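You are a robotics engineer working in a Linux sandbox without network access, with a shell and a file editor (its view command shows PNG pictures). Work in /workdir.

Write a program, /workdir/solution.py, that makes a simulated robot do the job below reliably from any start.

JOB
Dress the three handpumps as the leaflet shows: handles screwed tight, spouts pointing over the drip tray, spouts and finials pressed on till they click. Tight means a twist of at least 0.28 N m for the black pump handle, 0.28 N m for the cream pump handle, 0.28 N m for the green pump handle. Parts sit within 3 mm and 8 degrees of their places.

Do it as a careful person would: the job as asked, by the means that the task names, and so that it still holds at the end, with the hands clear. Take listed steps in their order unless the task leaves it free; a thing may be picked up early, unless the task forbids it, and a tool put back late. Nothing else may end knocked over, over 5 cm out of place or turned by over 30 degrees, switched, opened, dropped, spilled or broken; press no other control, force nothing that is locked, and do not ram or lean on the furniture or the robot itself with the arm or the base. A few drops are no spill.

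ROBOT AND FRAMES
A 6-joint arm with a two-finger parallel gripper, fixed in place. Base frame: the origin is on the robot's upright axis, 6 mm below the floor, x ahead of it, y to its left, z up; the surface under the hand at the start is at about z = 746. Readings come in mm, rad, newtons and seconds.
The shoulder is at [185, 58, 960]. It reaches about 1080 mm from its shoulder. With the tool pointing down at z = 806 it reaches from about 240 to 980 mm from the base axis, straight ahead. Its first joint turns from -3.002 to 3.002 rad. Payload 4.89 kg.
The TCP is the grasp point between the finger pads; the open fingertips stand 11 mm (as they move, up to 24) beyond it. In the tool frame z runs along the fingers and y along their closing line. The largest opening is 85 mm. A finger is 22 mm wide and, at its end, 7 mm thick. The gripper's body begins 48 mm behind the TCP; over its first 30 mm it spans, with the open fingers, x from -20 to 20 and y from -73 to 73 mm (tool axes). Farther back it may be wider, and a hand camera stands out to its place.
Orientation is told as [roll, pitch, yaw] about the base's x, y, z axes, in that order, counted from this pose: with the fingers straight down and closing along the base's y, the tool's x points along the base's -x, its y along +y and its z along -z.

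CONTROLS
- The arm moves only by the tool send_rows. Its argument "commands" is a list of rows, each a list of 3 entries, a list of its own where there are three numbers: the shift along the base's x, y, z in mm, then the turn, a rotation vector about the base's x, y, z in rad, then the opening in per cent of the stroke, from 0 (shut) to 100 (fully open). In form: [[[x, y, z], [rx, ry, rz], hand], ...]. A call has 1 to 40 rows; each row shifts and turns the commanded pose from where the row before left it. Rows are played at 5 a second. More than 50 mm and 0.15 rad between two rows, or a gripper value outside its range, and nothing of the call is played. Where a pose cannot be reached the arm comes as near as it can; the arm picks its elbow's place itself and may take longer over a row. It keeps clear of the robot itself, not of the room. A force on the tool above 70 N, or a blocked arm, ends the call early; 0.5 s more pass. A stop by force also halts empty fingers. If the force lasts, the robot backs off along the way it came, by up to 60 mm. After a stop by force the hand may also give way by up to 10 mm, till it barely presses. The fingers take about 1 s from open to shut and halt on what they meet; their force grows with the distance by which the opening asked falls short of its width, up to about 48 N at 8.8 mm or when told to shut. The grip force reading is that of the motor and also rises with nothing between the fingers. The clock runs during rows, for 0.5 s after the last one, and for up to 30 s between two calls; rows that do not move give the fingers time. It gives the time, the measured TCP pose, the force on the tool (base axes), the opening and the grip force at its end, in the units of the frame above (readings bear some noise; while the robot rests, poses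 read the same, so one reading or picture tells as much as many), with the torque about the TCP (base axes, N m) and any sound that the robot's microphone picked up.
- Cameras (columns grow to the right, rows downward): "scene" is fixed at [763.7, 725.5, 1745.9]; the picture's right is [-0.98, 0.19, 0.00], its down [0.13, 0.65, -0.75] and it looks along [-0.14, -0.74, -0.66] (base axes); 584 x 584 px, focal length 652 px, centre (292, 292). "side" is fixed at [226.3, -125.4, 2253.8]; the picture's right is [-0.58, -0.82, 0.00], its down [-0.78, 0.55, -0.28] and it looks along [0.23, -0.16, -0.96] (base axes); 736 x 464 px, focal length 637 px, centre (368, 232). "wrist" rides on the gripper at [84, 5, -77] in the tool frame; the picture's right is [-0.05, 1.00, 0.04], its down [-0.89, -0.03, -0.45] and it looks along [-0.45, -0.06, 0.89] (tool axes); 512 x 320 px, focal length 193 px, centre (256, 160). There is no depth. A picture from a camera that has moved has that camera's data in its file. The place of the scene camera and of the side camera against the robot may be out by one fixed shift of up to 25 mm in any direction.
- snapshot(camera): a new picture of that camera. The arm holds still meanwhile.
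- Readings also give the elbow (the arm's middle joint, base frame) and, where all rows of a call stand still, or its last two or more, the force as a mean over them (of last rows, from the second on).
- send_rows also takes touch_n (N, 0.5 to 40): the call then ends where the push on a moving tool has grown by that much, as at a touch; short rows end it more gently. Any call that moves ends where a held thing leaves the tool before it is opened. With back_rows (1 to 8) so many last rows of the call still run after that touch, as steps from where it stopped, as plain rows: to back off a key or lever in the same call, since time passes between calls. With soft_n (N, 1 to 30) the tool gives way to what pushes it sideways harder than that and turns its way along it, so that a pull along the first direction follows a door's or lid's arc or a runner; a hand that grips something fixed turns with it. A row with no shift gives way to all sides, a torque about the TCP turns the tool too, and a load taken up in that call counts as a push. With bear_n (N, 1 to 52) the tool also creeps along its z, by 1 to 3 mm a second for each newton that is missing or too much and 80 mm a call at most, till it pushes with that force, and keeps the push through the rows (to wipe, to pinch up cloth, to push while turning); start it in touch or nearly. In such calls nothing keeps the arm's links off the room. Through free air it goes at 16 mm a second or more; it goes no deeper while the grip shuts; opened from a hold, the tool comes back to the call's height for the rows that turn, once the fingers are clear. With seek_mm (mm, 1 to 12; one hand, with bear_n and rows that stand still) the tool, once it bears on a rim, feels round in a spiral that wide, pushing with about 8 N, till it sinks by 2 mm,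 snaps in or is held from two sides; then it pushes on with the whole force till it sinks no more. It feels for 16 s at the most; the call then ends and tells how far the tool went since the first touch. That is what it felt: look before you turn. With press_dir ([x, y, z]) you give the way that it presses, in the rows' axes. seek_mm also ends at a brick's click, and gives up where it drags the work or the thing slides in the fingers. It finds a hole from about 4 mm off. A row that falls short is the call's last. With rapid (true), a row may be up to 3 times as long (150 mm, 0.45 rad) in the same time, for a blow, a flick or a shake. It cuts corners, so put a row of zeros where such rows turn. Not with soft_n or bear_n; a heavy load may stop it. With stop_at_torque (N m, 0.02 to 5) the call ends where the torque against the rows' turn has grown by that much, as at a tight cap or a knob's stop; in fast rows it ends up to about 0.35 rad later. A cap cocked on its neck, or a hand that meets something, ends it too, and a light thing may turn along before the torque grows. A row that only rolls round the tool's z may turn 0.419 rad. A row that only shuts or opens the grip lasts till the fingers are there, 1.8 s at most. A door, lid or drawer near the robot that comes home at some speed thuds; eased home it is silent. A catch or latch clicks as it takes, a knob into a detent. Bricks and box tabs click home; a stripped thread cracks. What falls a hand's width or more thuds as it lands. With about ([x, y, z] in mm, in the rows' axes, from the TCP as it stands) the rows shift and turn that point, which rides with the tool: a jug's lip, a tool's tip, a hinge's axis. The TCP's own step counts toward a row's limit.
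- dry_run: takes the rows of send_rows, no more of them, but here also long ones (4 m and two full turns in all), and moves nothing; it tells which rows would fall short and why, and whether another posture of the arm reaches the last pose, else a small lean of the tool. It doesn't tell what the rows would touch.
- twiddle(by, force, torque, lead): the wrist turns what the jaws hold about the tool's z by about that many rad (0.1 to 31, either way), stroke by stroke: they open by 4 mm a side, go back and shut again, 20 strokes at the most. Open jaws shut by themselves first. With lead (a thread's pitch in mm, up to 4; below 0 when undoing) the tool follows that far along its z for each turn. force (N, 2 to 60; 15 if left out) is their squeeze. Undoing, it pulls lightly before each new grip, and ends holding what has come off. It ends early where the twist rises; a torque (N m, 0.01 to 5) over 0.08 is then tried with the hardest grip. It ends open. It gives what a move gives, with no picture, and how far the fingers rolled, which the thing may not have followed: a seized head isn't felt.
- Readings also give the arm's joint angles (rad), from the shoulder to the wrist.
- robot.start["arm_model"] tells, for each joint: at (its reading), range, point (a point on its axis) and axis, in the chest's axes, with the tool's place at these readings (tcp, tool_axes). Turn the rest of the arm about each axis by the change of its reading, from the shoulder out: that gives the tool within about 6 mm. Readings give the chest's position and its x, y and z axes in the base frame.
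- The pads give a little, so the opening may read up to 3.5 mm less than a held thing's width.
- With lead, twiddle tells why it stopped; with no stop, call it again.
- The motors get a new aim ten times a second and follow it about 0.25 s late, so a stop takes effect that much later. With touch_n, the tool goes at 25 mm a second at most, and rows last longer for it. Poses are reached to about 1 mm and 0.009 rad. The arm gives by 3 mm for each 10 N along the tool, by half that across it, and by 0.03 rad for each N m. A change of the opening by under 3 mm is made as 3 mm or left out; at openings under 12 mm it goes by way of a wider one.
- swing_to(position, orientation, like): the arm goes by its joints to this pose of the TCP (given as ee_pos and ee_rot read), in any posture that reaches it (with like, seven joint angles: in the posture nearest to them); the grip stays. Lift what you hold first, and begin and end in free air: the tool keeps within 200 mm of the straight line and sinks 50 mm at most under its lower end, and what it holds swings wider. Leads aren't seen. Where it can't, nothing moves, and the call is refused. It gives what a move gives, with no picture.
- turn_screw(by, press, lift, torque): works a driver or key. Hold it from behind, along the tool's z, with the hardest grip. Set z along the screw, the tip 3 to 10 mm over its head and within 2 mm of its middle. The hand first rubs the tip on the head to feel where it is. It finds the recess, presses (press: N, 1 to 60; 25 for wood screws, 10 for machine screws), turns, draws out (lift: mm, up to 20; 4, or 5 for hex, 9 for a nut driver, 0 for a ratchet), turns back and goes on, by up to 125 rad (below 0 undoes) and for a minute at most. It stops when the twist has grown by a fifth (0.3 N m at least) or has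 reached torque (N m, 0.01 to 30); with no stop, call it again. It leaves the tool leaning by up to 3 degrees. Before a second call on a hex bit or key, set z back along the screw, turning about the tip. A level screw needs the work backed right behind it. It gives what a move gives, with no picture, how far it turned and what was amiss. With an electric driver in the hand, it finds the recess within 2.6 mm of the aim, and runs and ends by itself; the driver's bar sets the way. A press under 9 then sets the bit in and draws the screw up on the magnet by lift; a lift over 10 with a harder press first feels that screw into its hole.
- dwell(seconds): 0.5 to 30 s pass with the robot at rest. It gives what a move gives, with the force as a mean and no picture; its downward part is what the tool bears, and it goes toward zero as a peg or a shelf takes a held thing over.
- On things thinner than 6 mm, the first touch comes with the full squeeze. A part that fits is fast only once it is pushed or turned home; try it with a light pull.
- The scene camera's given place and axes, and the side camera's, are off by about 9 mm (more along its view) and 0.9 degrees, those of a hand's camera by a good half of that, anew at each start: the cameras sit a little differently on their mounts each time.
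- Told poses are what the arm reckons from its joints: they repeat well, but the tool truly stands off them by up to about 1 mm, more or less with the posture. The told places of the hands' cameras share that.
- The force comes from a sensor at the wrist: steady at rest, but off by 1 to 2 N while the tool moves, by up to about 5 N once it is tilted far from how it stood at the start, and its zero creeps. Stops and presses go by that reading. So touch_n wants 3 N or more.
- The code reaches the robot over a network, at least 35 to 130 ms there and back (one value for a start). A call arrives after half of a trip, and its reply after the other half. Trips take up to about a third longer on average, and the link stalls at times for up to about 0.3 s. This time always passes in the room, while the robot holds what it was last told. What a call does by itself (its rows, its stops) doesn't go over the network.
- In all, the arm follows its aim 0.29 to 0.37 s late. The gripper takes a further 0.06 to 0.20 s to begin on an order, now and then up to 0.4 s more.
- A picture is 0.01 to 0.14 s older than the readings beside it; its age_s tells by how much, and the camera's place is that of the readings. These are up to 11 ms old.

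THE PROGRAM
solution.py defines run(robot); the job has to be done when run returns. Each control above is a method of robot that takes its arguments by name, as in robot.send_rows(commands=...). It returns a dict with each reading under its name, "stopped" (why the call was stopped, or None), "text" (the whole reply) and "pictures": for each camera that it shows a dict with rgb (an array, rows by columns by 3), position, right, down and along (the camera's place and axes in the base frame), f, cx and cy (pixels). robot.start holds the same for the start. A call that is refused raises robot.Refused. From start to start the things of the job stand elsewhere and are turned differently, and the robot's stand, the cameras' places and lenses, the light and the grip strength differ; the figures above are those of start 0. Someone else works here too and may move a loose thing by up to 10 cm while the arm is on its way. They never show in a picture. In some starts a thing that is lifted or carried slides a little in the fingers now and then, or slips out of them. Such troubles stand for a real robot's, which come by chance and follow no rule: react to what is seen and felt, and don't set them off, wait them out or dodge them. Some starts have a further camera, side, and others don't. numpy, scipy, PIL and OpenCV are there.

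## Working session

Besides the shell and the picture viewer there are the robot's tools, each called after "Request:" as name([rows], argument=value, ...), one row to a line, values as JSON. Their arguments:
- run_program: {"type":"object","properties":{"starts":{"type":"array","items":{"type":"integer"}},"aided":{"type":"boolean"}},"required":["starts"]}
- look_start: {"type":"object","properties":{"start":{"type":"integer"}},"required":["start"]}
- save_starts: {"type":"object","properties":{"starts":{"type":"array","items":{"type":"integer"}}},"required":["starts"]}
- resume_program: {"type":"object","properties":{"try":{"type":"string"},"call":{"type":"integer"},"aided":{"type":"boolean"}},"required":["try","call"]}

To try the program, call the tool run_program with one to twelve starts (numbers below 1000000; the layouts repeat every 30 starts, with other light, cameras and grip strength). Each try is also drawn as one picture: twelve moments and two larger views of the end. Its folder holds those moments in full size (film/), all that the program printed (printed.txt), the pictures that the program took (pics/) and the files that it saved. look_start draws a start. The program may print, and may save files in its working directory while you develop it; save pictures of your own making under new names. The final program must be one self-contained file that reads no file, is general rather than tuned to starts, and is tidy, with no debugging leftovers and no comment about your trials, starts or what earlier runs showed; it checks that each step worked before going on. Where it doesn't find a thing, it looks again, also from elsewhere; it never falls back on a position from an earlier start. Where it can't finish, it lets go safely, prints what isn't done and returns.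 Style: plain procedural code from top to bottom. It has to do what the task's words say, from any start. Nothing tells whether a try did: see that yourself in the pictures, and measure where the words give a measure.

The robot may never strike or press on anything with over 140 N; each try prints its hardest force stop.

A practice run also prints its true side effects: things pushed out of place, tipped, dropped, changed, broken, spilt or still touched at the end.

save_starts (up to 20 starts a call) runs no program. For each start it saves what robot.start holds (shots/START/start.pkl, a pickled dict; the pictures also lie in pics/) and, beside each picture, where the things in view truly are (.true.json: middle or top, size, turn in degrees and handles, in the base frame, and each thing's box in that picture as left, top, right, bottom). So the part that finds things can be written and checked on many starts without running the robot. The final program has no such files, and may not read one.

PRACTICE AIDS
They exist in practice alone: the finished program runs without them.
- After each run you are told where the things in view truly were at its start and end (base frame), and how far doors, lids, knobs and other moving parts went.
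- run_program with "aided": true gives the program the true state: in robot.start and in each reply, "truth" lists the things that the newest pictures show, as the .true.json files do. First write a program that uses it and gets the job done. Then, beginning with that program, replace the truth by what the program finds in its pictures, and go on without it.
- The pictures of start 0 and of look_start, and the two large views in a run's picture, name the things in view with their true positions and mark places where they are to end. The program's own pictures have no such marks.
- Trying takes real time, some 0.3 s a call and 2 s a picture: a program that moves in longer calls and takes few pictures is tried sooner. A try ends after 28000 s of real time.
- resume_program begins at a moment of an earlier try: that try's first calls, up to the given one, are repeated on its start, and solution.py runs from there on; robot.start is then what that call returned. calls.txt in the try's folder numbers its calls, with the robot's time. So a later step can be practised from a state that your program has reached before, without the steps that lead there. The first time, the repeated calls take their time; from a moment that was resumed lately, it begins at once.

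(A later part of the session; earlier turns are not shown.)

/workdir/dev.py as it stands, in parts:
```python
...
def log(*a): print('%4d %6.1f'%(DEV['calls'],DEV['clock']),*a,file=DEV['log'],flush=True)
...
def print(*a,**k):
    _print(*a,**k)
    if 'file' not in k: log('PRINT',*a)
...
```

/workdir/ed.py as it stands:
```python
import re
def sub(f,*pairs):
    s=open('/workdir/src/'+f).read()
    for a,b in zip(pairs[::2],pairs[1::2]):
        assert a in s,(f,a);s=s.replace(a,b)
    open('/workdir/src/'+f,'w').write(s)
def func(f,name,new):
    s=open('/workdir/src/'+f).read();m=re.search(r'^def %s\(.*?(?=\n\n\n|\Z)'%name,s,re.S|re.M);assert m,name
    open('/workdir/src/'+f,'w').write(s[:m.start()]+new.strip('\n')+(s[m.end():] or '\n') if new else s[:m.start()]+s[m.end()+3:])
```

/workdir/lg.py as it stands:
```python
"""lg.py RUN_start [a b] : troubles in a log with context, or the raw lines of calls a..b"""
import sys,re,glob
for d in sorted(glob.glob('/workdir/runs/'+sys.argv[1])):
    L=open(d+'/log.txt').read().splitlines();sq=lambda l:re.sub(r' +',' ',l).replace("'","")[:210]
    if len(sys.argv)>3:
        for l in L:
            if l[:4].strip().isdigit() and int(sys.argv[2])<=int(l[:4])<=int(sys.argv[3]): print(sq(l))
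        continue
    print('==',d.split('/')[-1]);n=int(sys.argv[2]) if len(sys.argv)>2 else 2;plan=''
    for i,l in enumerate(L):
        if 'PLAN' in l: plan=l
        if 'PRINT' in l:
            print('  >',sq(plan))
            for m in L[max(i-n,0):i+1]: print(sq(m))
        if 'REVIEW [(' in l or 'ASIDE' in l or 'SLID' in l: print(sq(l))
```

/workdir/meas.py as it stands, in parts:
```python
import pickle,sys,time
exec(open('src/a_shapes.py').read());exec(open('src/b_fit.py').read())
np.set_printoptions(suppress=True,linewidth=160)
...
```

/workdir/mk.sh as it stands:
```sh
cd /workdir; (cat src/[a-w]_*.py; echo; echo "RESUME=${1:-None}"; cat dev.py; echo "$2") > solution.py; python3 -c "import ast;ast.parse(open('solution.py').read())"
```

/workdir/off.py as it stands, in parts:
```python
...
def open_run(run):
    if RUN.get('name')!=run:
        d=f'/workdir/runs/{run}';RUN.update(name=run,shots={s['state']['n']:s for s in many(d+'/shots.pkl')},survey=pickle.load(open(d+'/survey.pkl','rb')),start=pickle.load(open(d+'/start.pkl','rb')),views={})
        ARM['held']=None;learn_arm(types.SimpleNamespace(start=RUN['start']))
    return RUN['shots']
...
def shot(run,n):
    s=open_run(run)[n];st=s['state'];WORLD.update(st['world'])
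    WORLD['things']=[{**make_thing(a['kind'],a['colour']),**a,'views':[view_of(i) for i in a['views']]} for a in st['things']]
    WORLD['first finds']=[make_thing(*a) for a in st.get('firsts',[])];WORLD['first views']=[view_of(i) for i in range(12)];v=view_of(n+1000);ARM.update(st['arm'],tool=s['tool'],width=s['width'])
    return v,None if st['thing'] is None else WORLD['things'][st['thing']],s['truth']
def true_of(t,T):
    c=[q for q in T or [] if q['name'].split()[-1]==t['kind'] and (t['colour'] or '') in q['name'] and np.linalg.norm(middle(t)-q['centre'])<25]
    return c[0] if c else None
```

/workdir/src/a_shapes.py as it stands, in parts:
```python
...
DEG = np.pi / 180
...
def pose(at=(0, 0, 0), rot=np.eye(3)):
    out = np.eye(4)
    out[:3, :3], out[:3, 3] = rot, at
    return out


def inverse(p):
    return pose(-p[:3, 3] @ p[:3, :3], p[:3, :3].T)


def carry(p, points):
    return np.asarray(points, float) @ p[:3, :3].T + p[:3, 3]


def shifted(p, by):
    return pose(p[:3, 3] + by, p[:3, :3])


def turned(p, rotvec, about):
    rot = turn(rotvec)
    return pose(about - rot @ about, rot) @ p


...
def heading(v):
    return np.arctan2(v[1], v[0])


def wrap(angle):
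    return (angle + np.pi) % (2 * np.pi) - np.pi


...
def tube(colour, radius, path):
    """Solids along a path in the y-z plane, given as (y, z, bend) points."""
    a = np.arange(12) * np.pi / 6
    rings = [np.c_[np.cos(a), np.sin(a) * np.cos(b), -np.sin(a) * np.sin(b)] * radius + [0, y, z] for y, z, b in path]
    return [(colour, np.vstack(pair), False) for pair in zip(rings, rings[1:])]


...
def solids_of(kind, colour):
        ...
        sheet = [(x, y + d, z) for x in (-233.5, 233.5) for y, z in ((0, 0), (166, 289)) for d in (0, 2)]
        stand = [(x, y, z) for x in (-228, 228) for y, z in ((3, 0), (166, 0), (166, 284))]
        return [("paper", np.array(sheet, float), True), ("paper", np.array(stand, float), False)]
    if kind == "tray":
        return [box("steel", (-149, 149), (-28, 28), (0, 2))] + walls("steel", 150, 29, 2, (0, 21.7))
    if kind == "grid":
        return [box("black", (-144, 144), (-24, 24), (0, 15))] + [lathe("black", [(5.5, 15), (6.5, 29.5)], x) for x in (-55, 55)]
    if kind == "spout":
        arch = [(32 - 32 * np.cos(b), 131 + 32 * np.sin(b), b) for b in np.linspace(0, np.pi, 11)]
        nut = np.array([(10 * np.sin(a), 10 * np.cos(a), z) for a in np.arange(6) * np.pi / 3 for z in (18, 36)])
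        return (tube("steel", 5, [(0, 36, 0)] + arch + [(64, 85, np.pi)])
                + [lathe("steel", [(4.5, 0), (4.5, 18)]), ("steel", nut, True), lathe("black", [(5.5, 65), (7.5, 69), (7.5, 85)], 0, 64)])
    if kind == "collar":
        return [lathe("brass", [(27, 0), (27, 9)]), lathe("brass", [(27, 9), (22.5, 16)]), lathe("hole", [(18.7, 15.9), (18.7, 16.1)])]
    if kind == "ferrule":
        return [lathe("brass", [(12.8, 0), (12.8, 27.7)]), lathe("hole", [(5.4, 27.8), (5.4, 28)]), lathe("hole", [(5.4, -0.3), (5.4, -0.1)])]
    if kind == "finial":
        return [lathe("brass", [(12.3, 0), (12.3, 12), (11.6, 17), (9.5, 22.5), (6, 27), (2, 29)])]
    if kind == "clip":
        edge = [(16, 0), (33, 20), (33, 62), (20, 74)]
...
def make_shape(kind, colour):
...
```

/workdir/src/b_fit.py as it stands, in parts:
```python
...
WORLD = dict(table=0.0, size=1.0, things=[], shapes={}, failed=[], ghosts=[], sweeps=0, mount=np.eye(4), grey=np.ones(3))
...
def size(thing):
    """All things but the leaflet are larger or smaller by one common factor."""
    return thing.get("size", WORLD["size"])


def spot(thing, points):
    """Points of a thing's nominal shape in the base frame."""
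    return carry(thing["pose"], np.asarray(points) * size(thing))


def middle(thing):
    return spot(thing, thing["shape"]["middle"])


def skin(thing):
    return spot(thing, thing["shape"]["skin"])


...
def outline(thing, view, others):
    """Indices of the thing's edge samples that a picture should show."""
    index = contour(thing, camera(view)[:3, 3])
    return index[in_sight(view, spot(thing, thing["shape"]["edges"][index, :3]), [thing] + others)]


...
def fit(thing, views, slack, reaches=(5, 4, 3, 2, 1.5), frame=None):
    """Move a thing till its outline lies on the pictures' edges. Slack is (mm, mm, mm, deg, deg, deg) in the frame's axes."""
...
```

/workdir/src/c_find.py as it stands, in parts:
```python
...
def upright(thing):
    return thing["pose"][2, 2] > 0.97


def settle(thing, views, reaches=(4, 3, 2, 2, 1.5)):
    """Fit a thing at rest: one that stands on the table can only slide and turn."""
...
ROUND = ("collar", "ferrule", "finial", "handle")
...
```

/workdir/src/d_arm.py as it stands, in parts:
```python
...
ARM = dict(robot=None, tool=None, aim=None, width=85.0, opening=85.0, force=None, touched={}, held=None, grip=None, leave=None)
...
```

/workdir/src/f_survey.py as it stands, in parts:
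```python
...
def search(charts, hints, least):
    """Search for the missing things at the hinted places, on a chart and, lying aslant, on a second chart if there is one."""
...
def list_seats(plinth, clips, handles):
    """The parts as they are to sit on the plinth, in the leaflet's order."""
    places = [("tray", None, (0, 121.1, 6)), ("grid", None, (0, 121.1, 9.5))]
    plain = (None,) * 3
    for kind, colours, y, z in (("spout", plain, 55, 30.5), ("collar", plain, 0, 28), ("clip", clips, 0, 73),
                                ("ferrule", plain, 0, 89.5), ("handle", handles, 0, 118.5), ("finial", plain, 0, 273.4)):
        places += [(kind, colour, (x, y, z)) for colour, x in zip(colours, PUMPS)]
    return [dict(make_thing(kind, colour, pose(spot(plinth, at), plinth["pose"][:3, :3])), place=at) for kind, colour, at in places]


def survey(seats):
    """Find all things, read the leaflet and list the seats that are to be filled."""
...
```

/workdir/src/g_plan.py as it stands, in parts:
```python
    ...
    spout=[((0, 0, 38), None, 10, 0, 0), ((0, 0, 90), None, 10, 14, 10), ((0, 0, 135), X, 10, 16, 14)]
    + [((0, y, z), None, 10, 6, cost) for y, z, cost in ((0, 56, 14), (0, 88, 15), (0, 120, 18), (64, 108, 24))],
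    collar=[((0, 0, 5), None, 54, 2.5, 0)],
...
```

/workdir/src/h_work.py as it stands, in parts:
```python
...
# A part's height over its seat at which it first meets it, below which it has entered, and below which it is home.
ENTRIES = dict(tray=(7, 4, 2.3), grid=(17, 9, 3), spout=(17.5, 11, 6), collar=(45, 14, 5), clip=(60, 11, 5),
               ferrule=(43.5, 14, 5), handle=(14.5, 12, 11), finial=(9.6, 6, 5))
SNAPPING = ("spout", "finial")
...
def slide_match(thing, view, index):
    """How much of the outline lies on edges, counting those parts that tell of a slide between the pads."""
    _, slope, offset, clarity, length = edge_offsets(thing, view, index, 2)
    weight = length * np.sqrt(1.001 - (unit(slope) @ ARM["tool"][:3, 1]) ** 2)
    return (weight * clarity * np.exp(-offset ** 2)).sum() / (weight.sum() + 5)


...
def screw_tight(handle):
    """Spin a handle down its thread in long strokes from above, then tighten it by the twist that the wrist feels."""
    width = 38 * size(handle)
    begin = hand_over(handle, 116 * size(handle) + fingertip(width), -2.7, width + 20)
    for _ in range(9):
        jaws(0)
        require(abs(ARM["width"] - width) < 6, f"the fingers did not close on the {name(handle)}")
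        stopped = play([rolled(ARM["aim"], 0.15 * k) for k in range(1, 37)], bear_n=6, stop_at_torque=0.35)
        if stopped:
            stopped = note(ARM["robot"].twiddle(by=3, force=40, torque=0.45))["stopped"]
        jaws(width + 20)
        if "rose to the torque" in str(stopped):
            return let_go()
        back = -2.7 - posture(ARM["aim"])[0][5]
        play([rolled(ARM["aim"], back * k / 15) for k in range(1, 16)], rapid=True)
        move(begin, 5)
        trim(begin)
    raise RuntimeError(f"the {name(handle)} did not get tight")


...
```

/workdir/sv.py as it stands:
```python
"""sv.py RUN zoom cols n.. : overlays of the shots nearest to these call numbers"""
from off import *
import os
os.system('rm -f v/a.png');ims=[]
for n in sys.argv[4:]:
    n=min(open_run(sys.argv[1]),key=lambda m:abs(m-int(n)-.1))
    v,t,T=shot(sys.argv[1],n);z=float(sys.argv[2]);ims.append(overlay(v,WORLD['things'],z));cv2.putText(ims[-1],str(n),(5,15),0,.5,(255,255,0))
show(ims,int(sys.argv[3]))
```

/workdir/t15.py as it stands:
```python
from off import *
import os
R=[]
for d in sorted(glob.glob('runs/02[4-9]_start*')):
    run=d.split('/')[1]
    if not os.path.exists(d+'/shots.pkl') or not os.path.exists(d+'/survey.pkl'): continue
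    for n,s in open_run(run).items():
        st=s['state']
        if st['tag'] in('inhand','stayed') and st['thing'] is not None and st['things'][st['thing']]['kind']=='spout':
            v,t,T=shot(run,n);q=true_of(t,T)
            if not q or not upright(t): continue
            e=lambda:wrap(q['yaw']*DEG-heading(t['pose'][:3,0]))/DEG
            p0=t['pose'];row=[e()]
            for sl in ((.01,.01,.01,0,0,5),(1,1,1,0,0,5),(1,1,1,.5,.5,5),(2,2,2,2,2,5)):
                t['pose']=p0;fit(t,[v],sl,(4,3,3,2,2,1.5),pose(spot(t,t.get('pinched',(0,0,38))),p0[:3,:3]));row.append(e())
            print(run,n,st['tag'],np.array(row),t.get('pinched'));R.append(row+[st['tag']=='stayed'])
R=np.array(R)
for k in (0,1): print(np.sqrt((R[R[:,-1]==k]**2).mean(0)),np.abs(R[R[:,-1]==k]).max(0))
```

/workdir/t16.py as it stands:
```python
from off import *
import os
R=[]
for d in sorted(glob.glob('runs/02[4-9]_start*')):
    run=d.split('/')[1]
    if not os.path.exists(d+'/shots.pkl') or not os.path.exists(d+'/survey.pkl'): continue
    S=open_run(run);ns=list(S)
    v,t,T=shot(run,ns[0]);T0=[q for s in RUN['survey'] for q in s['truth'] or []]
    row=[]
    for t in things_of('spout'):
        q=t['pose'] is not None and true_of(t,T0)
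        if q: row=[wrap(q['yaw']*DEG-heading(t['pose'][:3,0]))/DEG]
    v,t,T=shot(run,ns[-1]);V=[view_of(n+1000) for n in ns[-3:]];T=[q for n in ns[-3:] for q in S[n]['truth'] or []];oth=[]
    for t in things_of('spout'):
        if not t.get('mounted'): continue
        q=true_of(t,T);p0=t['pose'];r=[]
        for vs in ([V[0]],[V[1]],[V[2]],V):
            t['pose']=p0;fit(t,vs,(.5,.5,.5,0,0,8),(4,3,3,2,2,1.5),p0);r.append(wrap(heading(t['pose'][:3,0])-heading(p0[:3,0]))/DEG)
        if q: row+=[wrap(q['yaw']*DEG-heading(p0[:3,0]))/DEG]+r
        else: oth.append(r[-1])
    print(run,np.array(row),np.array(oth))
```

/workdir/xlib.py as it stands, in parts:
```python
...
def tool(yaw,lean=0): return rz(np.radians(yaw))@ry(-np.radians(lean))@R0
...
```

```bash
cd /workdir && cat > t19.py <<'EOF'
from off import *
import os
R=[]
for d in sorted(glob.glob('runs/02[0-9]_start*')):
    run=d.split('/')[1]
    if not os.path.exists(d+'/shots.pkl') or not os.path.exists(d+'/survey.pkl') or not os.path.exists(d+'/start.pkl'): continue
    row=[];p=None
    for n,s in open_run(run).items():
        st=s['state']
        if st['tag'] in('check',) and st['thing'] is not None and st['things'][st['thing']]['kind']=='spout':
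            v,t,T=shot(run,n);q=true_of(t,T)
            if not q or not upright(t): continue
            e=lambda:wrap(q['yaw']*DEG-heading(t['pose'][:3,0]))/DEG
            if p is None: settle(t,t['views']);row.append(e())
            else: t['pose']=p
            exec(sys.argv[1]);row.append(e());p=t['pose']
            if len(row)==3:
                row+=list((q['centre']-middle(t))@p[:3,:3]);R.append(row);break
R=np.array(R);print(len(R),R.mean(0),np.sqrt((R**2).mean(0)),np.abs(R).max(0))
EOF
export OMP_NUM_THREADS=1 OPENBLAS_NUM_THREADS=1; python3 t19.py "settle(t,t['views']+[v],(3,2,2))"
python3 - <<'EOF'
from ed import *
sub('a_shapes.py','(32 - 32 * np.cos(b), 131 + 32 * np.sin(b), b)','(31 - 31 * np.cos(b), 132 + 31 * np.sin(b), b)',
'[(10 * np.sin(a), 10 * np.cos(a), z) for a in np.arange(6) * np.pi / 3 for z in (18, 36)]','[(10.4 * np.sin(a), 10.4 * np.cos(a), z) for a in np.arange(6) * np.pi / 3 for z in (17, 36.3)]',
'tube("steel", 5, [(0, 36, 0)] + arch + [(64, 85, np.pi)])','tube("steel", 4.7, [(0, 36.3, 0)] + arch + [(62, 87.5, np.pi)])',
'[(4.5, 0), (4.5, 18)]','[(4.5, 0), (4.5, 17)]','[(5.5, 65), (7.5, 69), (7.5, 85)], 0, 64)','[(5.5, 66), (7.3, 70), (7.3, 87.5)], 0, 62)')
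sub('g_plan.py','(64, 108, 24)','(62, 108, 24)')
EOF
python3 t19.py "settle(t,t['views']+[v],(3,2,2))"; python3 t15.py | tail -2; python3 t16.py
```

```text
23 [ 0.24  0.16  0.18 -0.01 -0.18  1.  ] [0.78 1.31 1.49 0.85 0.78 1.23] [1.53 2.64 2.98 2.45 1.6  2.7 ]
23 [0.18 0.05 0.06 0.1  0.49 0.91] [0.62 0.44 0.42 0.53 0.81 1.1 ] [1.71 1.23 1.15 1.07 1.59 2.58]
[1.54 1.69 1.76 1.44 1.14 0.  ] [3.5  4.07 4.48 3.17 3.79 0.  ]
[1.86 0.97 0.7  0.66 0.84 1.  ] [4.76 2.16 2.08 2.22 2.14 1.  ]
024_start30 [0.64 1.01 0.88 0.7  0.6  0.68] [ 0.42 -1.81]
024_start40 [ 0.11 -0.72 -1.85 -0.8  -0.58 -1.18] [-0.96 -0.52]
024_start41 [ 0.24 -1.42 -3.44 -1.14 -1.89 -1.25] [-0.95 -0.07]
024_start42 [0.5  2.88 1.97 2.99 5.36 2.73] [-2.75  0.46]
024_start45 [-1.2   1.86  0.39  1.76  2.37  1.56] [0.35 0.67]
024_start52 [-0.65 -1.78 -1.52 -1.73 -0.36 -1.68] [-0.28  0.47]
024_start53 [ 1.15  0.08 -0.89  0.42  2.52 -0.02] [ 0.11 -0.05]
028_start61 [ 0.91 -0.29  0.52 -0.6   0.36 -0.29] [-1.38 -0.54]
028_start66 [ 0.65 -0.23 -0.03 -0.29 -0.1  -0.19] [1.74 0.64]
028_start78 [0.35 3.3  2.18 3.27 3.34 3.28] [-1.4   0.43]
028_start80 [0.88 0.21 1.18 0.   0.59 0.61] [-1.01  1.25]
029_start30 [-0.9   0.01 -0.42  0.63  0.39  0.4 ] [-0.26 -1.58]
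029_start39 [-0.61  0.56 -0.79  0.39  1.19  0.01] [ 1.89 -0.31]
029_start49 [ 0.5  -0.24 -3.01 -0.32  0.88 -1.03] [-0.27  0.37]
029_start53 [ 1.14  0.08 -0.66 -0.13  1.3  -0.38] [-0.16 -0.07]
029_start70 [ 0.04 -1.74 -2.79 -1.16  0.77 -1.4 ] [-1.81 -0.53]
029_start71 [1.1  2.63 0.78 2.16 4.56 2.22] [-2.34 -0.56]
029_start72 [0.43 1.88 1.55 1.68 2.33 1.87] [-2.31 -0.93]
029_start82 [-1.61 -4.76 -4.36 -4.04 -4.62 -4.21] [2.05 0.25]
```

```bash
cd /workdir; cat > t20.py <<'EOF'
from off import *
import os,collections
A=collections.defaultdict(list);B=collections.defaultdict(list)
for d in sorted(glob.glob('runs/'+sys.argv[1])):
    run=d.split('/')[1]
    if not os.path.exists(d+'/shots.pkl'): continue
    S=open_run(run);ns=list(S);v,t,T=shot(run,ns[-1]);T=[q for n in ns[-3:] for q in S[n]['truth'] or []]
    for t in WORLD['things']:
        q=t.get('mounted') and true_of(t,T)
        if q: A[t['kind']].append(np.array(q['size'])/size(t));B[t['kind']].append(np.r_[(np.array(q['centre'])-middle(t))@t['pose'][:3,:3],0 if t['kind'] in ROUND else (q['yaw']-heading(t['pose'][:3,0])/DEG+90)%180-90,q.get('tilt') or 0])
for k in A:
    c=make_shape(k,'red')['corners'];print(k,np.mean(A[k],0),c.max(0)-c.min(0),'off',np.mean(B[k],0),'max',np.abs(B[k]).max(0))
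EOF
python3 t20.py '029*'; python3 lg.py 029_start71 226 278 | cut -c1-165
```

```text
tray [299.49  57.75  21.92] [300.   58.   21.7] off [-0.04  0.34  0.12 -0.07  0.  ] max [1.3  1.47 0.59 0.44 0.  ]
grid [287.66  48.17  30.25] [288.   48.   29.5] off [ 0.32  0.09  0.94 -0.07  0.  ] max [0.95 1.15 1.68 0.44 0.  ]
spout [ 18.05  80.28 167.66] [ 18.01  79.7  167.7 ] off [ 0.04  0.51  1.71 -0.2   0.  ] max [1.84 1.42 2.67 4.76 0.  ]
collar [53.9  53.9  15.93] [54.  54.  16.1] off [-0.    0.4   2.09  0.    0.  ] max [2.13 1.62 3.16 0.   0.  ]
ferrule [26.14 26.14 28.25] [25.6 25.6 28.3] off [-0.14  0.65  1.51  0.    0.  ] max [1.42 2.37 2.73 0.   0.  ]
finial [24.9  24.9  29.25] [24.6 24.6 29. ] off [-0.16  0.36  0.36  0.    0.  ] max [0.84 1.19 1.42 0.   0.  ]
clip [65.97 50.17 73.56] [66. 50. 74.] off [-0.24  0.71  1.95 -0.36  0.  ] max [1.32 2.49 2.85 2.76 0.  ]
handle [ 37.97  35.97 164.67] [ 38.4  38.4 164.6] off [-0.1   0.24  0.68  0.    0.  ] max [0.66 1.19 1.58 0.   0.  ]
 226 581.1 . (2, array([-0.2, 0.1, -0.5])) {touch_n: 6} p [280.4, -823.0, 848.7] F [-0.5, 0.7, 0.8] T [-0.05, 0.0, 0.03] w 27.2 
 227 583.0 . (2, array([0., 0., 0.])) p [280.4, -822.8, 848.6] F [-0.8, 1.4, 0.7] T [-0.03, -0.13, 0.02] w 10.4 
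 228 584.1 . (2, array([-1.7, 0.4, -0. ])) {touch_n: 8} p [278.3, -823.1, 848.5] F [-0.2, 0.2, 0.5] T [-0.09, 0.0, -0.01] w 10.4 
 229 586.0 . (6, array([ 0., 0., 21.])) p [278.4, -823.1, 870.0] F [-0.8, 0.5, -0.9] T [-0.05, -0.03, 0.01] w 10.4 
 230 587.3 . (3, array([0., 0., 9.])) p [278.3, -823.2, 878.9] F [-0.2, 0.6, -0.9] T [-0.05, 0.02, -0.02] w 10.4 
 232 588.4 . (2, array([ 0. , 0. , 44.8])) p [278.7, -822.9, 923.7] F [-0.5, 0.5, -0.8] T [-0.04, 0.0, 0.0] w 10.4 
 233 592.7 . (18, array([210.5, 227.5, -0. ])) p [488.8, -595.5, 923.6] F [-0.7, 0.4, -0.3] T [-0.02, 0.0, 0.01] w 10.4 
 234 592.7 inhand spout moved(tool) [0. 0. 0.] [0. 0. 0.] edge 0.49 paint 0.87 
 235 595.2 . (8, array([ 0.5, 0.3, -32.2])) {touch_n: 5} p [489.5, -595.1, 891.5] F [-0.8, 0.8, 0.4] T [-0.02, 0.0, 0.02] w 10.4 
 236 595.2 inhand spout moved(tool) [0. 0. 0.] [ 0. 0. -0.] edge 0.52 paint 0.86 
 237 596.6 . (2, array([-0.2, -0.1, -0.1])) {touch_n: 5} p [489.5, -595.0, 891.3] F [-0.6, 0.7, 0.2] T [-0.04, 0.03, 0.01] w 10.4 
 238 598.2 . (15, array([ 0. , 0. , -34.5])) {touch_n: 4} p [489.4, -594.9, 883.4] F [-0.2, 0.6, 1.2] T [-0.05, 0.04, 0.0] w 10.4 stopped in row 6: the force on the 
 239 615.5 . (5, array([0., 0., 0.])) {bear_n: 8, seek_mm: 3, press_dir: [0, 0, -1]} p [487.4, -596.8, 882.7] F [1.1, 1.7, 8.3] T [0.11, -0.03, 0.0] w 10.4 
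 240 616.7 . (12, array([ 0. , 0. , -25.9])) {touch_n: 4} p [487.3, -596.7, 882.7] F [-0.4, 0.9, 2.1] T [-0.06, 0.06, -0.01] w 10.4 stopped in row 3: the force on th
 241 621.4 . (5, array([0., 0., 0.])) {bear_n: 8, seek_mm: 5, press_dir: [0, 0, -1]} p [484.9, -596.3, 867.4] F [-0.8, 0.6, 1.4] T [0.05, 0.01, 0.05] w 10.4 stopped 
 242 622.5 . (6, array([ 0. , 0. , -10.6])) {touch_n: 4} p [485.0, -596.4, 867.3] F [-0.6, 0.4, 1.6] T [0.01, -0.01, 0.05] w 10.4 stopped in row 3: the force on the 
 243 624.4 . (6, array([-5.1, -4.8, 1. ])) {touch_n: 4} p [479.9, -601.7, 867.9] F [-0.7, 1.1, -0.2] T [-0.1, 0.02, -0.02] w 10.4 
 244 625.7 . (3, array([ 5.1, 4.8, -1. ])) p [484.8, -596.5, 867.4] F [-0.8, 0.3, -0.1] T [-0.03, -0.03, 0.03] w 10.4 
 245 626.8 . (2, array([0., 0., 0.])) p [484.8, -596.5, 867.4] F [-0.9, 0.4, 0.2] T [-0.04, -0.04, 0.03] w 10.4 
 246 629.1 . (8, array([ 0., 0., 34.])) p [485.0, -596.9, 901.3] F [-0.5, 0.7, -0.6] T [-0.08, 0.02, -0.01] w 10.4 
 247 630.5 . (4, array([ 4.3, 1.2, -9.9])) {touch_n: 5} p [488.8, -595.7, 891.4] F [-0.9, 0.9, -0.1] T [-0.07, -0.03, 0.0] w 10.4 
 248 631.6 . (2, array([ 0.5, 0.5, -0. ])) {touch_n: 6} p [489.9, -595.1, 891.8] F [-0.6, 0.5, -0.2] T [-0.04, 0.02, 0.02] w 10.4 
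 249 632.7 . (2, array([-0.6, -0.1, -0.4])) {touch_n: 6} p [489.2, -594.7, 891.4] F [-0.7, 0.6, -0.4] T [-0.05, -0.01, 0.0] w 10.4 
 250 632.7 inhand spout moved(tool) [0. 0. 0.] [0. 0. 0.] edge 0.46 paint 0.79 
 251 634.0 . (2, array([0., 0., 0.])) {touch_n: 5} p [489.2, -594.7, 891.4] F [-0.7, 0.9, -0.4] T [-0.09, -0.01, -0.01] w 10.4 
 252 635.9 . (15, array([ 0. , 0. , -34.6])) {touch_n: 4} p [488.5, -594.6, 881.7] F [-0.5, 0.4, 0.0] T [-0.02, 0.02, 0.0] w 10.4 stopped in row 7: the force on the 
 253 646.9 . (5, array([0., 0., 0.])) {bear_n: 8, seek_mm: 5, press_dir: [0, 0, -1]} p [484.9, -593.3, 861.5] F [-0.9, 1.3, 2.8] T [0.06, 0.07, 0.01] w 10.4 stopped 
 254 648.1 . (3, array([ 0. , 0. , -4.6])) {touch_n: 4} p [484.8, -593.2, 861.5] F [-0.6, 0.7, 1.5] T [0.02, 0.04, 0.03] w 10.4 stopped in row 3: the force on the to
 255 650.0 . (6, array([-5.1, -4.8, 1. ])) {touch_n: 4} p [480.3, -598.1, 862.2] F [-0.3, 0.7, 0.0] T [-0.03, 0.07, -0.01] w 10.4 
 256 651.2 . (3, array([ 5.1, 4.8, -1. ])) p [485.4, -593.6, 861.7] F [-0.6, 0.4, 0.1] T [-0.01, 0.03, 0.01] w 10.4 
 257 652.3 . (2, array([0., 0., 0.])) p [485.4, -593.6, 861.6] F [-0.5, 0.5, 0.0] T [-0.01, 0.03, 0.0] w 10.4 
 258 654.8 . (9, array([ 0. , 0. , 39.8])) p [485.4, -593.9, 901.9] F [-0.2, 0.6, -0.4] T [-0.05, 0.07, -0.03] w 10.4 
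 259 656.3 . (4, array([ 4.5, -2. , -10. ])) {touch_n: 5} p [490.0, -595.7, 891.4] F [-0.4, 0.8, 0.4] T [-0.05, 0.07, 0.0] w 10.4 
 260 657.4 . (2, array([-0.7, 0.5, -0. ])) {touch_n: 6} p [488.9, -595.4, 891.4] F [-0.4, 0.9, 0.1] T [-0.04, 0.06, -0.02] w 10.4 
 261 657.4 SLID spout [-3.2 0. 3.7] 
 261 657.4 inhand spout moved(tool) [-3.2 0. 3.7] [ 0. -8.4 0. ] edge 0.47 paint 0.85 
 262 658.9 . (3, array([-0.4, 1.1, -0.7])) {touch_n: 5} p [488.2, -593.9, 891.0] F [-0.6, 0.5, 0.1] T [0.02, 0.05, -0.01] w 10.4 
 263 661.7 . (15, array([ 0. , 0. , -34.9])) {touch_n: 4} p [488.2, -593.3, 868.4] F [-0.6, 0.9, 0.0] T [-0.05, 0.05, -0.03] w 10.4 stopped in row 11: the force on t
 264 663.6 . (6, array([-5.1, -4.8, 1. ])) {touch_n: 4} p [483.7, -598.9, 869.5] F [-0.5, 1.1, -0.2] T [-0.08, 0.06, -0.03] w 10.4 
 265 664.9 . (3, array([ 5.1, 4.8, -1. ])) p [488.7, -593.7, 869.0] F [-2.1, 1.3, 0.3] T [0.05, 0.13, 0.02] w 10.4 
 266 666.0 . (2, array([0., 0., 0.])) p [488.6, -593.8, 869.0] F [-1.9, 1.4, 0.3] T [0.07, 0.13, 0.01] w 10.4 
 267 668.3 . (8, array([ 0. , 0. , 31.7])) p [488.8, -594.0, 900.3] F [-1.0, 0.7, -0.1] T [-0.03, 0.0, 0.01] w 10.4 
 267 668.3 INSERTED spout [ 0.5 -0.1 35.2] [-0.2 -0.1 -0.1]
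 267 668.3 PRINT Trouble: the spout did not go into its seat.
 268 669.8 . (1, array([ 0. , 0. , 22.7])) p [488.8, -593.9, 922.5] F [-0.5, 0.7, -0.2] T [-0.02, 0.05, -0.03] w 10.4 
 269 675.9 . (27, array([-372.1, -75.2, 0. ])) p [116.7, -669.5, 922.8] F [-0.3, 0.2, -1.9] T [0.08, -0.02, -0.01] w 10.4 
 270 675.9 inhand spout moved(tool) [0. 0. 0.] [0. 0. 0.] edge 0.43 paint 0.90 
 271 679.0 . (11, array([ -0.6, 1. , -49.6])) {touch_n: 5} p [116.0, -668.8, 872.7] F [-0.4, 0.1, -1.5] T [0.05, -0.04, -0.01] w 10.4 
 272 679.0 inhand spout moved(tool) [0. 0. 0.] [0. 0. 0.] edge 0.43 paint 0.91 
 273 680.2 . (2, array([0.1, 0.3, 0.5])) {touch_n: 5} p [116.2, -668.3, 873.2] F [-0.4, 0.1, -1.8] T [0.06, -0.02, -0.01] w 10.4 
 274 683.2 . (15, array([ 0. , 0. , -34.6])) {touch_n: 4} p [115.8, -668.2, 849.3] F [-0.3, -0.2, 0.4] T [0.07, 0.0, -0.01] w 10.4 stopped in row 12: the force on th
 274 683.2 INSERTED spout [-0. 0.4 1.7] [ 0.1 -0.2 -0. ]
 275 684.7 . (2, array([0., 0., 0.])) p [115.8, -668.2, 849.3] F [-0.2, -0.4, -0.6] T [0.13, 0.0, 0.0] w 26.0 
 276 686.6 . (6, array([ -0.2, -24.8, 37.5])) p [115.6, -692.6, 886.7] F [-0.5, -0.1, -1.4] T [0.16, -0.06, -0.04] w 26.0 
 277 686.6 stayed spout moved(tool) [0. 0. 0.] [0. 0. 0.] edge 0.36 paint 0.35 
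 277 686.6 PRINT Trouble: the spout is not where it was put.
 278 688.1 . (4, array([ 0. , 0. , 75.6])) p [115.5, -693.0, 962.4] F [-0.5, 0.2, -1.1] T [0.1, -0.04, -0.04] w 26.0 
```

```bash
cd /workdir && cat > t21.py <<'EOF'
"""score landscape of in-hand views"""
from off import *
def land(run,n):
    view,thing,T=shot(run,n);tool=ARM['tool']
    taken=dict(thing,pose=tool@thing['taken']);pads=pose(spot(taken,thing['pinched']),tool[:3,:3])
    step=3.5/np.linalg.norm(carry(inverse(pads),skin(taken))[:,::2],axis=1).max()
    turns=step*np.arange(-int(15*DEG/step),int(15*DEG/step)+1);print(run,n,'\n ',(turns/DEG).round(0))
    for far in (0,3,6):
        row=[]
        for a in turns:
            thing['pose']=shifted(turned(taken['pose'],tool[:3,1]*a,pads[:3,3]),-Z*far)
            fit(thing,[view],(.25,.1,.25,0,5*step,0),(3,2,2),pads);row.append(slide_match(thing,view,outline(thing,view,[])))
        print(far,np.array(row))
if __name__=='__main__':
    for n in sys.argv[2:]: land(sys.argv[1],int(n))
EOF
python3 t21.py 029_start71 234 236 250 ; python3 t21.py 029_start82 223 225; python3 sv.py 029_start71 1.5 2 231 234 236 272
```

```text
029_start71 234 
  [-15. -13. -10.  -8.  -6.  -4.  -2.   0.   2.   4.   6.   8.  10.  13.  15.]
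0 [0.06 0.13 0.22 0.18 0.1  0.1  0.17 0.3  0.36 0.18 0.32 0.18 0.31 0.21 0.11]
3 [0.05 0.09 0.16 0.22 0.16 0.09 0.11 0.27 0.4  0.24 0.3  0.16 0.32 0.24 0.12]
6 [0.05 0.05 0.1  0.19 0.2  0.13 0.1  0.2  0.32 0.3  0.31 0.16 0.32 0.24 0.13]
029_start71 236 
  [-15. -13. -10.  -8.  -6.  -4.  -2.   0.   2.   4.   6.   8.  10.  13.  15.]
0 [0.07 0.15 0.22 0.17 0.13 0.1  0.17 0.32 0.23 0.24 0.17 0.21 0.14 0.16 0.13]
3 [0.07 0.09 0.16 0.23 0.17 0.1  0.13 0.28 0.25 0.24 0.17 0.22 0.17 0.2  0.15]
6 [0.07 0.06 0.11 0.19 0.2  0.13 0.14 0.17 0.21 0.26 0.2  0.2  0.15 0.21 0.14]
029_start71 250 
  [-15. -13. -10.  -8.  -6.  -4.  -2.   0.   2.   4.   6.   8.  10.  13.  15.]
0 [0.11 0.13 0.16 0.22 0.2  0.14 0.14 0.11 0.09 0.14 0.14 0.15 0.16 0.1  0.09]
3 [0.11 0.09 0.12 0.17 0.22 0.16 0.14 0.15 0.09 0.15 0.14 0.16 0.14 0.11 0.1 ]
6 [0.11 0.1  0.1  0.12 0.19 0.19 0.14 0.14 0.11 0.18 0.11 0.18 0.13 0.09 0.1 ]
029_start82 223 
  [-15. -13. -10.  -8.  -6.  -4.  -2.   0.   2.   4.   6.   8.  10.  13.  15.]
0 [0.09 0.13 0.09 0.15 0.3  0.16 0.38 0.4  0.23 0.16 0.28 0.16 0.23 0.21 0.16]
3 [0.09 0.11 0.19 0.11 0.3  0.18 0.3  0.44 0.29 0.2  0.27 0.18 0.23 0.22 0.13]
6 [0.07 0.13 0.15 0.13 0.23 0.15 0.28 0.36 0.29 0.24 0.25 0.21 0.24 0.25 0.15]
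029_start82 225 
  [-15. -13. -10.  -8.  -6.  -4.  -2.   0.   2.   4.   6.   8.  10.  13.  15.]
0 [0.07 0.09 0.07 0.18 0.29 0.2  0.38 0.47 0.17 0.25 0.2  0.19 0.15 0.19 0.13]
3 [0.11 0.11 0.15 0.12 0.3  0.19 0.34 0.46 0.29 0.24 0.22 0.19 0.18 0.19 0.12]
6 [0.07 0.12 0.17 0.11 0.27 0.16 0.33 0.41 0.31 0.25 0.23 0.17 0.21 0.19 0.14]
```

View /workdir/v/a.png

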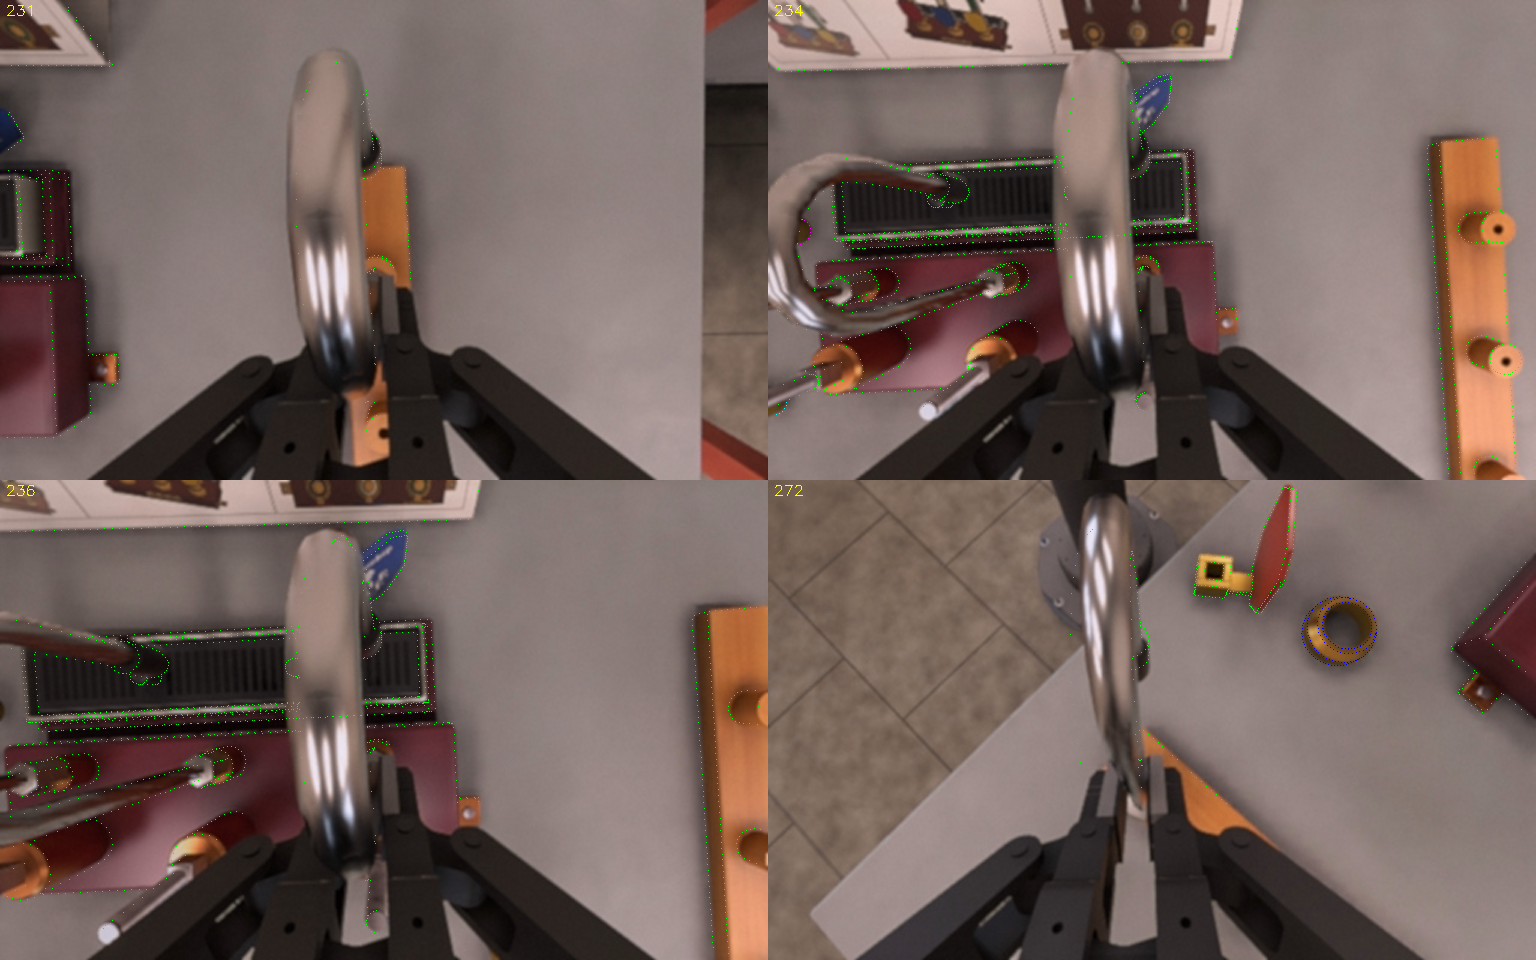

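```bash
cd /workdir && cat > ins2.py <<'EOF'
import sys,glob,re,collections
A=collections.defaultdict(list)
for pat in sys.argv[2:]:
  for d in sorted(glob.glob('/workdir/runs/'+pat)):
    try: L=open(d+'/log.txt').read().splitlines()
    except: continue
    n=0;h=None
    for l in L:
        if 'PLAN' in l: m=re.search(r'PLAN (.*) (seat|ASIDE) c(\d+) (\S+) hold (\(.*?\))',l);h=m and m.groups();n=0;e=''
        if 'seek_mm' in l: n+=1
        if 'INSERTED' in l and h and re.search(sys.argv[1],h[0]): A[h[0].split()[-1],h[4]].append(n)
for k in sorted(A): print(k,len(A[k]),sorted(collections.Counter(A[k]).items()))
EOF
python3 ins2.py . '02[0-9]_*'; grep -h "PLAN spout" runs/029*/log.txt | awk '{print $6,$7,$11}' | tr '\n' ';'
```

```text
('clip', '(-16, -35.5, 52)') 2 [(0, 1), (1, 1)]
('clip', '(0, -35.5, 52)') 57 [(0, 36), (1, 19), (2, 2)]
('clip', '(16, -35.5, 52)') 1 [(1, 1)]
('collar', '(0, 0, 5)') 62 [(0, 47), (1, 15)]
('ferrule', '(0, 0, 14)') 54 [(0, 46), (1, 8)]
('ferrule', '(0, 0, 21)') 4 [(0, 4)]
('finial', '(0, 0, 8)') 51 [(0, 32), (1, 19)]
('grid', '(-55, 0, 23)') 20 [(0, 11), (1, 9)]
('grid', '(55, 0, 23)') 3 [(0, 2), (1, 1)]
('handle', '(0, 0, 110)') 47 [(0, 28), (1, 18), (2, 1)]
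('handle', '(0, 0, 126)') 2 [(0, 2)]
('handle', '(0, 0, 90)') 5 [(0, 2), (1, 3)]
('spout', '(0, 0, 120)') 2 [(0, 2)]
('spout', '(0, 0, 135)') 6 [(0, 6)]
('spout', '(0, 0, 38)') 51 [(0, 33), (1, 18)]
('spout', '(0, 0, 56)') 3 [(1, 1), (4, 1), (8, 1)]
('spout', '(0, 0, 88)') 1 [(0, 1)]
('spout', '(0, 0, 90)') 14 [(0, 9), (1, 3), (3, 2)]
('tray', '(0, -28, 14)') 19 [(0, 8), (1, 11)]
('tray', '(0, 28, 14)') 4 [(0, 1), (1, 3)]
c6 24/25 38);c7 24/25 38);c6 24/25 38);c8 24/25 38);c9 39/39 38);c8 24/25 38);c9 39/39 38);c9 39/39 38);c9 39/40 38);c13 24-/25- 90);c13 24-/26- 90);c7 24/25 38);c7 24/25 38);c8 24/25 38);c5 24/26 38);c6 24/25 38);c6 24/25 38);c9 39/38 38);c10 33/34 38);c13 24-/25- 90);c23 33/53- 56);c9 39/39 38);c9 39/39 38);c9 39/39 38);c11 39/39 38);c9 39/39 38);c12 33/34 38);c13 24-/25- 90);
```

```bash
cd /workdir && python3 - <<'EOF'
import glob,re,collections,numpy as np
np.set_printoptions(precision=2,suppress=True,linewidth=200)
A=collections.defaultdict(list);B=collections.defaultdict(list)
for d in glob.glob('runs/02[489]_*'):
    try: L=open(d+'/log.txt').read().splitlines()
    except: continue
    for l in L:
        m=re.search(r'INSERTED (.*?) \[(.*?)\]',l)
        if m: A[m[1].split()[-1]].append(float(m[2].split()[2]))
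        m=re.search(r'stayed (.*?) moved.*edge (\S+) paint (\S+)',l)
        if m: B[m[1].split()[-1]].append(float(m[2])*(.6+.4*float(m[3])))
for k in A: print(k,np.percentile(A[k],[0,5,50,95,100]),np.percentile(B[k],[0,5,50,95]))
EOF
grep -ho " \(snap\|click\|thud\|crack\)[a-z ,]*$" runs/02[489]*/log.txt | sort | uniq -c; grep -h twiddle runs/029_start{30,82}/log.txt | sed 's/  */ /g' | cut -c1-220; grep -n "def spout_holes" -A3 src/c_find.py;  grep -n "def cups" -A3 src/c_find.py
```

```text
tray [-1.9  -0.37  1.    2.59  3.4 ] [0.62 0.65 0.74 0.81]
grid [-1.8  -0.36  1.    4.23  4.5 ] [0.3  0.35 0.5  0.69]
spout [-1.  -0.4  0.8  2.1 35.2] [0.27 0.38 0.59 0.71]
collar [-0.2   1.2   2.    2.52  4.3 ] [0.38 0.42 0.55 0.71]
clip [-0.9   1.4   1.9   2.91  8.2 ] [0.34 0.41 0.56 0.66]
ferrule [0.9  1.16 1.5  2.04 2.2 ] [0.48 0.51 0.58 0.71]
handle [ 4.3   4.83  7.2   9.7  11.6 ] [0.25 0.48 0.68 0.77]
finial [-3.2   0.02  1.2   2.    2.1 ] [0.56 0.61 0.72 0.81]
    102  snap  
      7  thud  
      1  thud, thud  
 449 1124.8 . twiddle {'by': 3, 'force': 40, 'torque': 0.45} p [604.1, -293.5, 997.9] F [1.1, 0.4, 0.0] T [-0.09, 0.21, 0.02] w 52.1 the twist at the wrist rose to the torque asked for 0.192 
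 503 1270.9 . twiddle {'by': 3, 'force': 40, 'torque': 0.45} p [537.6, -373.9, 997.5] F [1.3, 0.1, -0.1] T [-0.02, 0.25, -0.02] w 51.2 the twist at the wrist rose to the torque asked for 0.0 
 561 1428.7 . twiddle {'by': 3, 'force': 40, 'torque': 0.45} p [470.1, -454.2, 998.5] F [1.3, 0.4, 0.1] T [-0.07, 0.21, -0.01] w 52.1 the twist at the wrist rose to the torque asked for 0.0 
 491 1283.9 . twiddle {'by': 3, 'force': 40, 'torque': 0.45} p [710.3, -345.8, 1008.9] F [0.3, -0.4, 0.3] T [0.05, 0.06, 0.01] w 57.5 the twist at the wrist rose to the torque asked for 0.0 
 553 1462.9 . twiddle {'by': 3, 'force': 40, 'torque': 0.45} p [627.4, -427.4, 1008.7] F [0.9, -0.7, -0.1] T [0.08, 0.15, 0.05] w 57.5 the twist at the wrist rose to the torque asked for 0.0 
 630 1690.3 . twiddle {'by': 3, 'force': 40, 'torque': 0.45} p [544.1, -508.7, 1009.5] F [-0.2, -0.3, -0.1] T [0.05, -0.02, 0.03] w 58.3 the twist at the wrist rose to the torque asked for 0.0 
152:def spout_holes(plinth, rack):
153-    return [*spot(plinth, [(x, 55, 31) for x in PUMPS])] + ([] if rack["pose"] is None else [*cups(rack)])
154-
155-
148:def cups(rack):
149-    return spot(rack, [(x, 0, 14) for x in PUMPS])
150-
151-
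```

```bash
cd /workdir && grep -h -B1 twiddle runs/029_start*/log.txt | grep -v "^--" | sed 's/  */ /g' | sed -E 's/.*(twiddle|36,|[0-9]+, array).* p \[[^,]*,[^,]*,([^]]*)\] F (\[[^]]*\]) T (\[[^]]*\]) w ([0-9.]*) (.{0,22}).* ([-0-9.]*) *$/\1 z\2 T\4 \6 \7/' | paste - - | cut -c1-170; grep -h "INSERTED grid\|INSERTED.*clip" runs/02[489]*/log.txt | awk '{gsub(/[][]/," ");n=($4=="grid")?7:8; if ($n>3) print}'; grep -H "thud" runs/029*/log.txt | cut -c1-100
```

```text
6, array z 997.7 T[-0.37, 0.11, -0.17] stopped in row 17: the 	twiddle z 997.9 T[-0.09, 0.21, 0.02] the twist at the wrist 
6, array z 997.2 T[-0.03, 0.19, -0.5] stopped in row 19: the 	twiddle z 997.5 T[-0.02, 0.25, -0.02] the twist at the wrist 
6, array z 998.2 T[-0.18, 0.23, -0.42] stopped in row 16: the 	twiddle z 998.5 T[-0.07, 0.21, -0.01] the twist at the wrist 
6, array z 1001.9 T[0.3, -0.14, -0.41] stopped in row 13: the 	twiddle z 1002.2 T[-0.02, -0.11, 0.02] the twist at the wrist 
6, array z 1001.9 T[0.59, 0.34, -0.28] stopped in row 13: the 	twiddle z 1002.2 T[0.03, -0.1, 0.04] the twist at the wrist 
6, array z 1002.2 T[0.24, -0.15, -0.47] stopped in row 13: the 	twiddle z 1002.4 T[-0.01, -0.06, 0.03] the twist at the wrist 
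6, array z 1020.5 T[-0.24, -0.01, -0.36] stopped in row 8: the  	twiddle z 1020.6 T[-0.22, 0.0, -0.01] the twist at the wrist 
6, array z 1021.3 T[-0.3, 0.03, -0.48] stopped in row 8: the  	twiddle z 1021.4 T[-0.2, 0.09, -0.04] the twist at the wrist 
6, array z 1020.8 T[-0.22, 0.07, -0.7] stopped in row 9: the  	twiddle z 1021.0 T[-0.25, 0.09, -0.03] the twist at the wrist 
6, array z 992.5 T[-0.19, -0.2, -0.46] stopped in row 9: the  	twiddle z 992.6 T[0.0, 0.0, -0.01] the twist at the wrist 
6, array z 993.2 T[0.09, 0.18, -0.51] stopped in row 9: the  	twiddle z 993.3 T[0.01, 0.0, 0.01] the twist at the wrist 
6, array z 992.4 T[0.18, -0.19, -0.47] stopped in row 9: the  	twiddle z 992.6 T[0.0, -0.05, 0.0] the twist at the wrist 
6, array z 1002.5 T[-0.11, -0.03, -0.58] stopped in row 7: the  	twiddle z 1002.8 T[-0.02, 0.04, 0.03] the twist at the wrist 
6, array z 1002.2 T[-0.12, 0.03, -0.49] stopped in row 6: the  	twiddle z 1002.4 T[-0.04, 0.09, 0.0] the twist at the wrist 
6, array z 1001.0 T[-0.12, 0.1, -0.03] stopped in row 7: the  	twiddle z 1001.3 T[-0.09, -0.03, 0.01] the twist at the wrist 
6, array z 1005.5 T[-0.08, -0.17, -0.55] stopped in row 26: the 	twiddle z 1005.7 T[0.01, -0.04, 0.02] the twist at the wrist 
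6, array z 1006.7 T[-0.01, -0.12, -0.61] stopped in row 25: the 	twiddle z 1006.9 T[0.04, -0.08, 0.03] the twist at the wrist 
6, array z 1006.5 T[0.04, -0.15, -0.16] stopped in row 25: the 	twiddle z 1006.8 T[-0.09, -0.11, 0.02] the twist at the wrist 
6, array z 1013.2 T[0.17, -0.1, -0.58] stopped in row 20: the 	twiddle z 1013.3 T[-0.05, -0.06, 0.01] the twist at the wrist 
6, array z 1012.7 T[-0.69, 0.04, -0.58] stopped in row 20: the 	twiddle z 1012.9 T[-0.1, -0.07, 0.01] the twist at the wrist 
6, array z 1013.3 T[0.87, -1.27, -0.35] stopped in row 20: the 	twiddle z 1013.6 T[-0.13, -0.12, 0.0] the twist at the wrist 
6, array z 1008.8 T[0.16, 0.17, -0.62] stopped in row 19: the 	twiddle z 1008.9 T[0.05, 0.06, 0.01] the twist at the wrist 
6, array z 1008.7 T[0.12, 0.08, -0.84] stopped in row 18: the 	twiddle z 1008.7 T[0.08, 0.15, 0.05] the twist at the wrist 
6, array z 1009.4 T[0.16, -0.05, -0.6] stopped in row 19: the 	twiddle z 1009.5 T[0.05, -0.02, 0.03] the twist at the wrist 
  97  237.4 INSERTED grid   0.1 -0.3  4.1    0.2  0.1 -0.1 
  75  196.5 INSERTED grid  1.3 0.7 3.6   -0.3 -0.1  0.  
 135  382.3 INSERTED grid  -0.8 -2.2  4.2   -0.1 -0.5 -0.4 
  98  247.3 INSERTED grid   3.7 -3.1  3.5    0.2 -0.5  1.3 
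 115  329.0 INSERTED grid  0.3 0.  4.5    0.2 -0.1 -0.  
  76  207.2 INSERTED grid   1.6 -2.9  4.    -0.9 -0.3 -0.1 
 541 1401.1 INSERTED red clip   0.4 -0.2  3.5   -1.3 -3.  -1.9 
 458 1264.3 INSERTED blue clip  0.5 0.9 8.2   -1.5  0.8 -0.6 
 416 1081.3 INSERTED yellow clip  2.9 1.3 7.1    1.  -0.1 -1.2 
runs/029_start30/log.txt: 240  585.7     . (33, array([326.9, 118.8,  61.7]))  p [449.6, -339.4, 898
runs/029_start39/log.txt: 490 1251.2     . (24, array([  52.4, -119.5,   99.9]))  p [666.1, -158.7, 
```

```bash
cd /workdir && python3 - <<'EOF'
from ed import *
sub('f_survey.py','(0, 121.1, 9.5)','(0, 121.1, 10.3)','55, 30.5)','55, 31.3)','("collar", plain, 0, 28), ("clip", clips, 0, 73)','("collar", plain, 0, 29.8), ("clip", clips, 0, 74.7)','0, 89.5), ("handle", handles, 0, 118.5), ("finial", plain, 0, 273.4)','0, 90.8), ("handle", handles, 0, 119), ("finial", plain, 0, 273.6)')
sub('h_work.py','''tray=(7, 4, 2.3), grid=(17, 9, 3), spout=(17.5, 11, 6), collar=(45, 14, 5), clip=(60, 11, 5),
               ferrule=(43.5, 14, 5), handle=(14.5, 12, 11), finial=(9.6, 6, 5))''','''tray=(7, 4, 2.3), grid=(16, 8, 2.5), spout=(17, 10, 5), collar=(43.5, 12, 4), clip=(58.5, 9.5, 4),
               ferrule=(42.5, 12.5, 4), handle=(14, 11.5, 10.5), finial=(9.5, 6, 5))''','stop_at_torque=0.35','stop_at_torque=0.25')
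EOF
sh mk.sh
```

```text
(no output)
```

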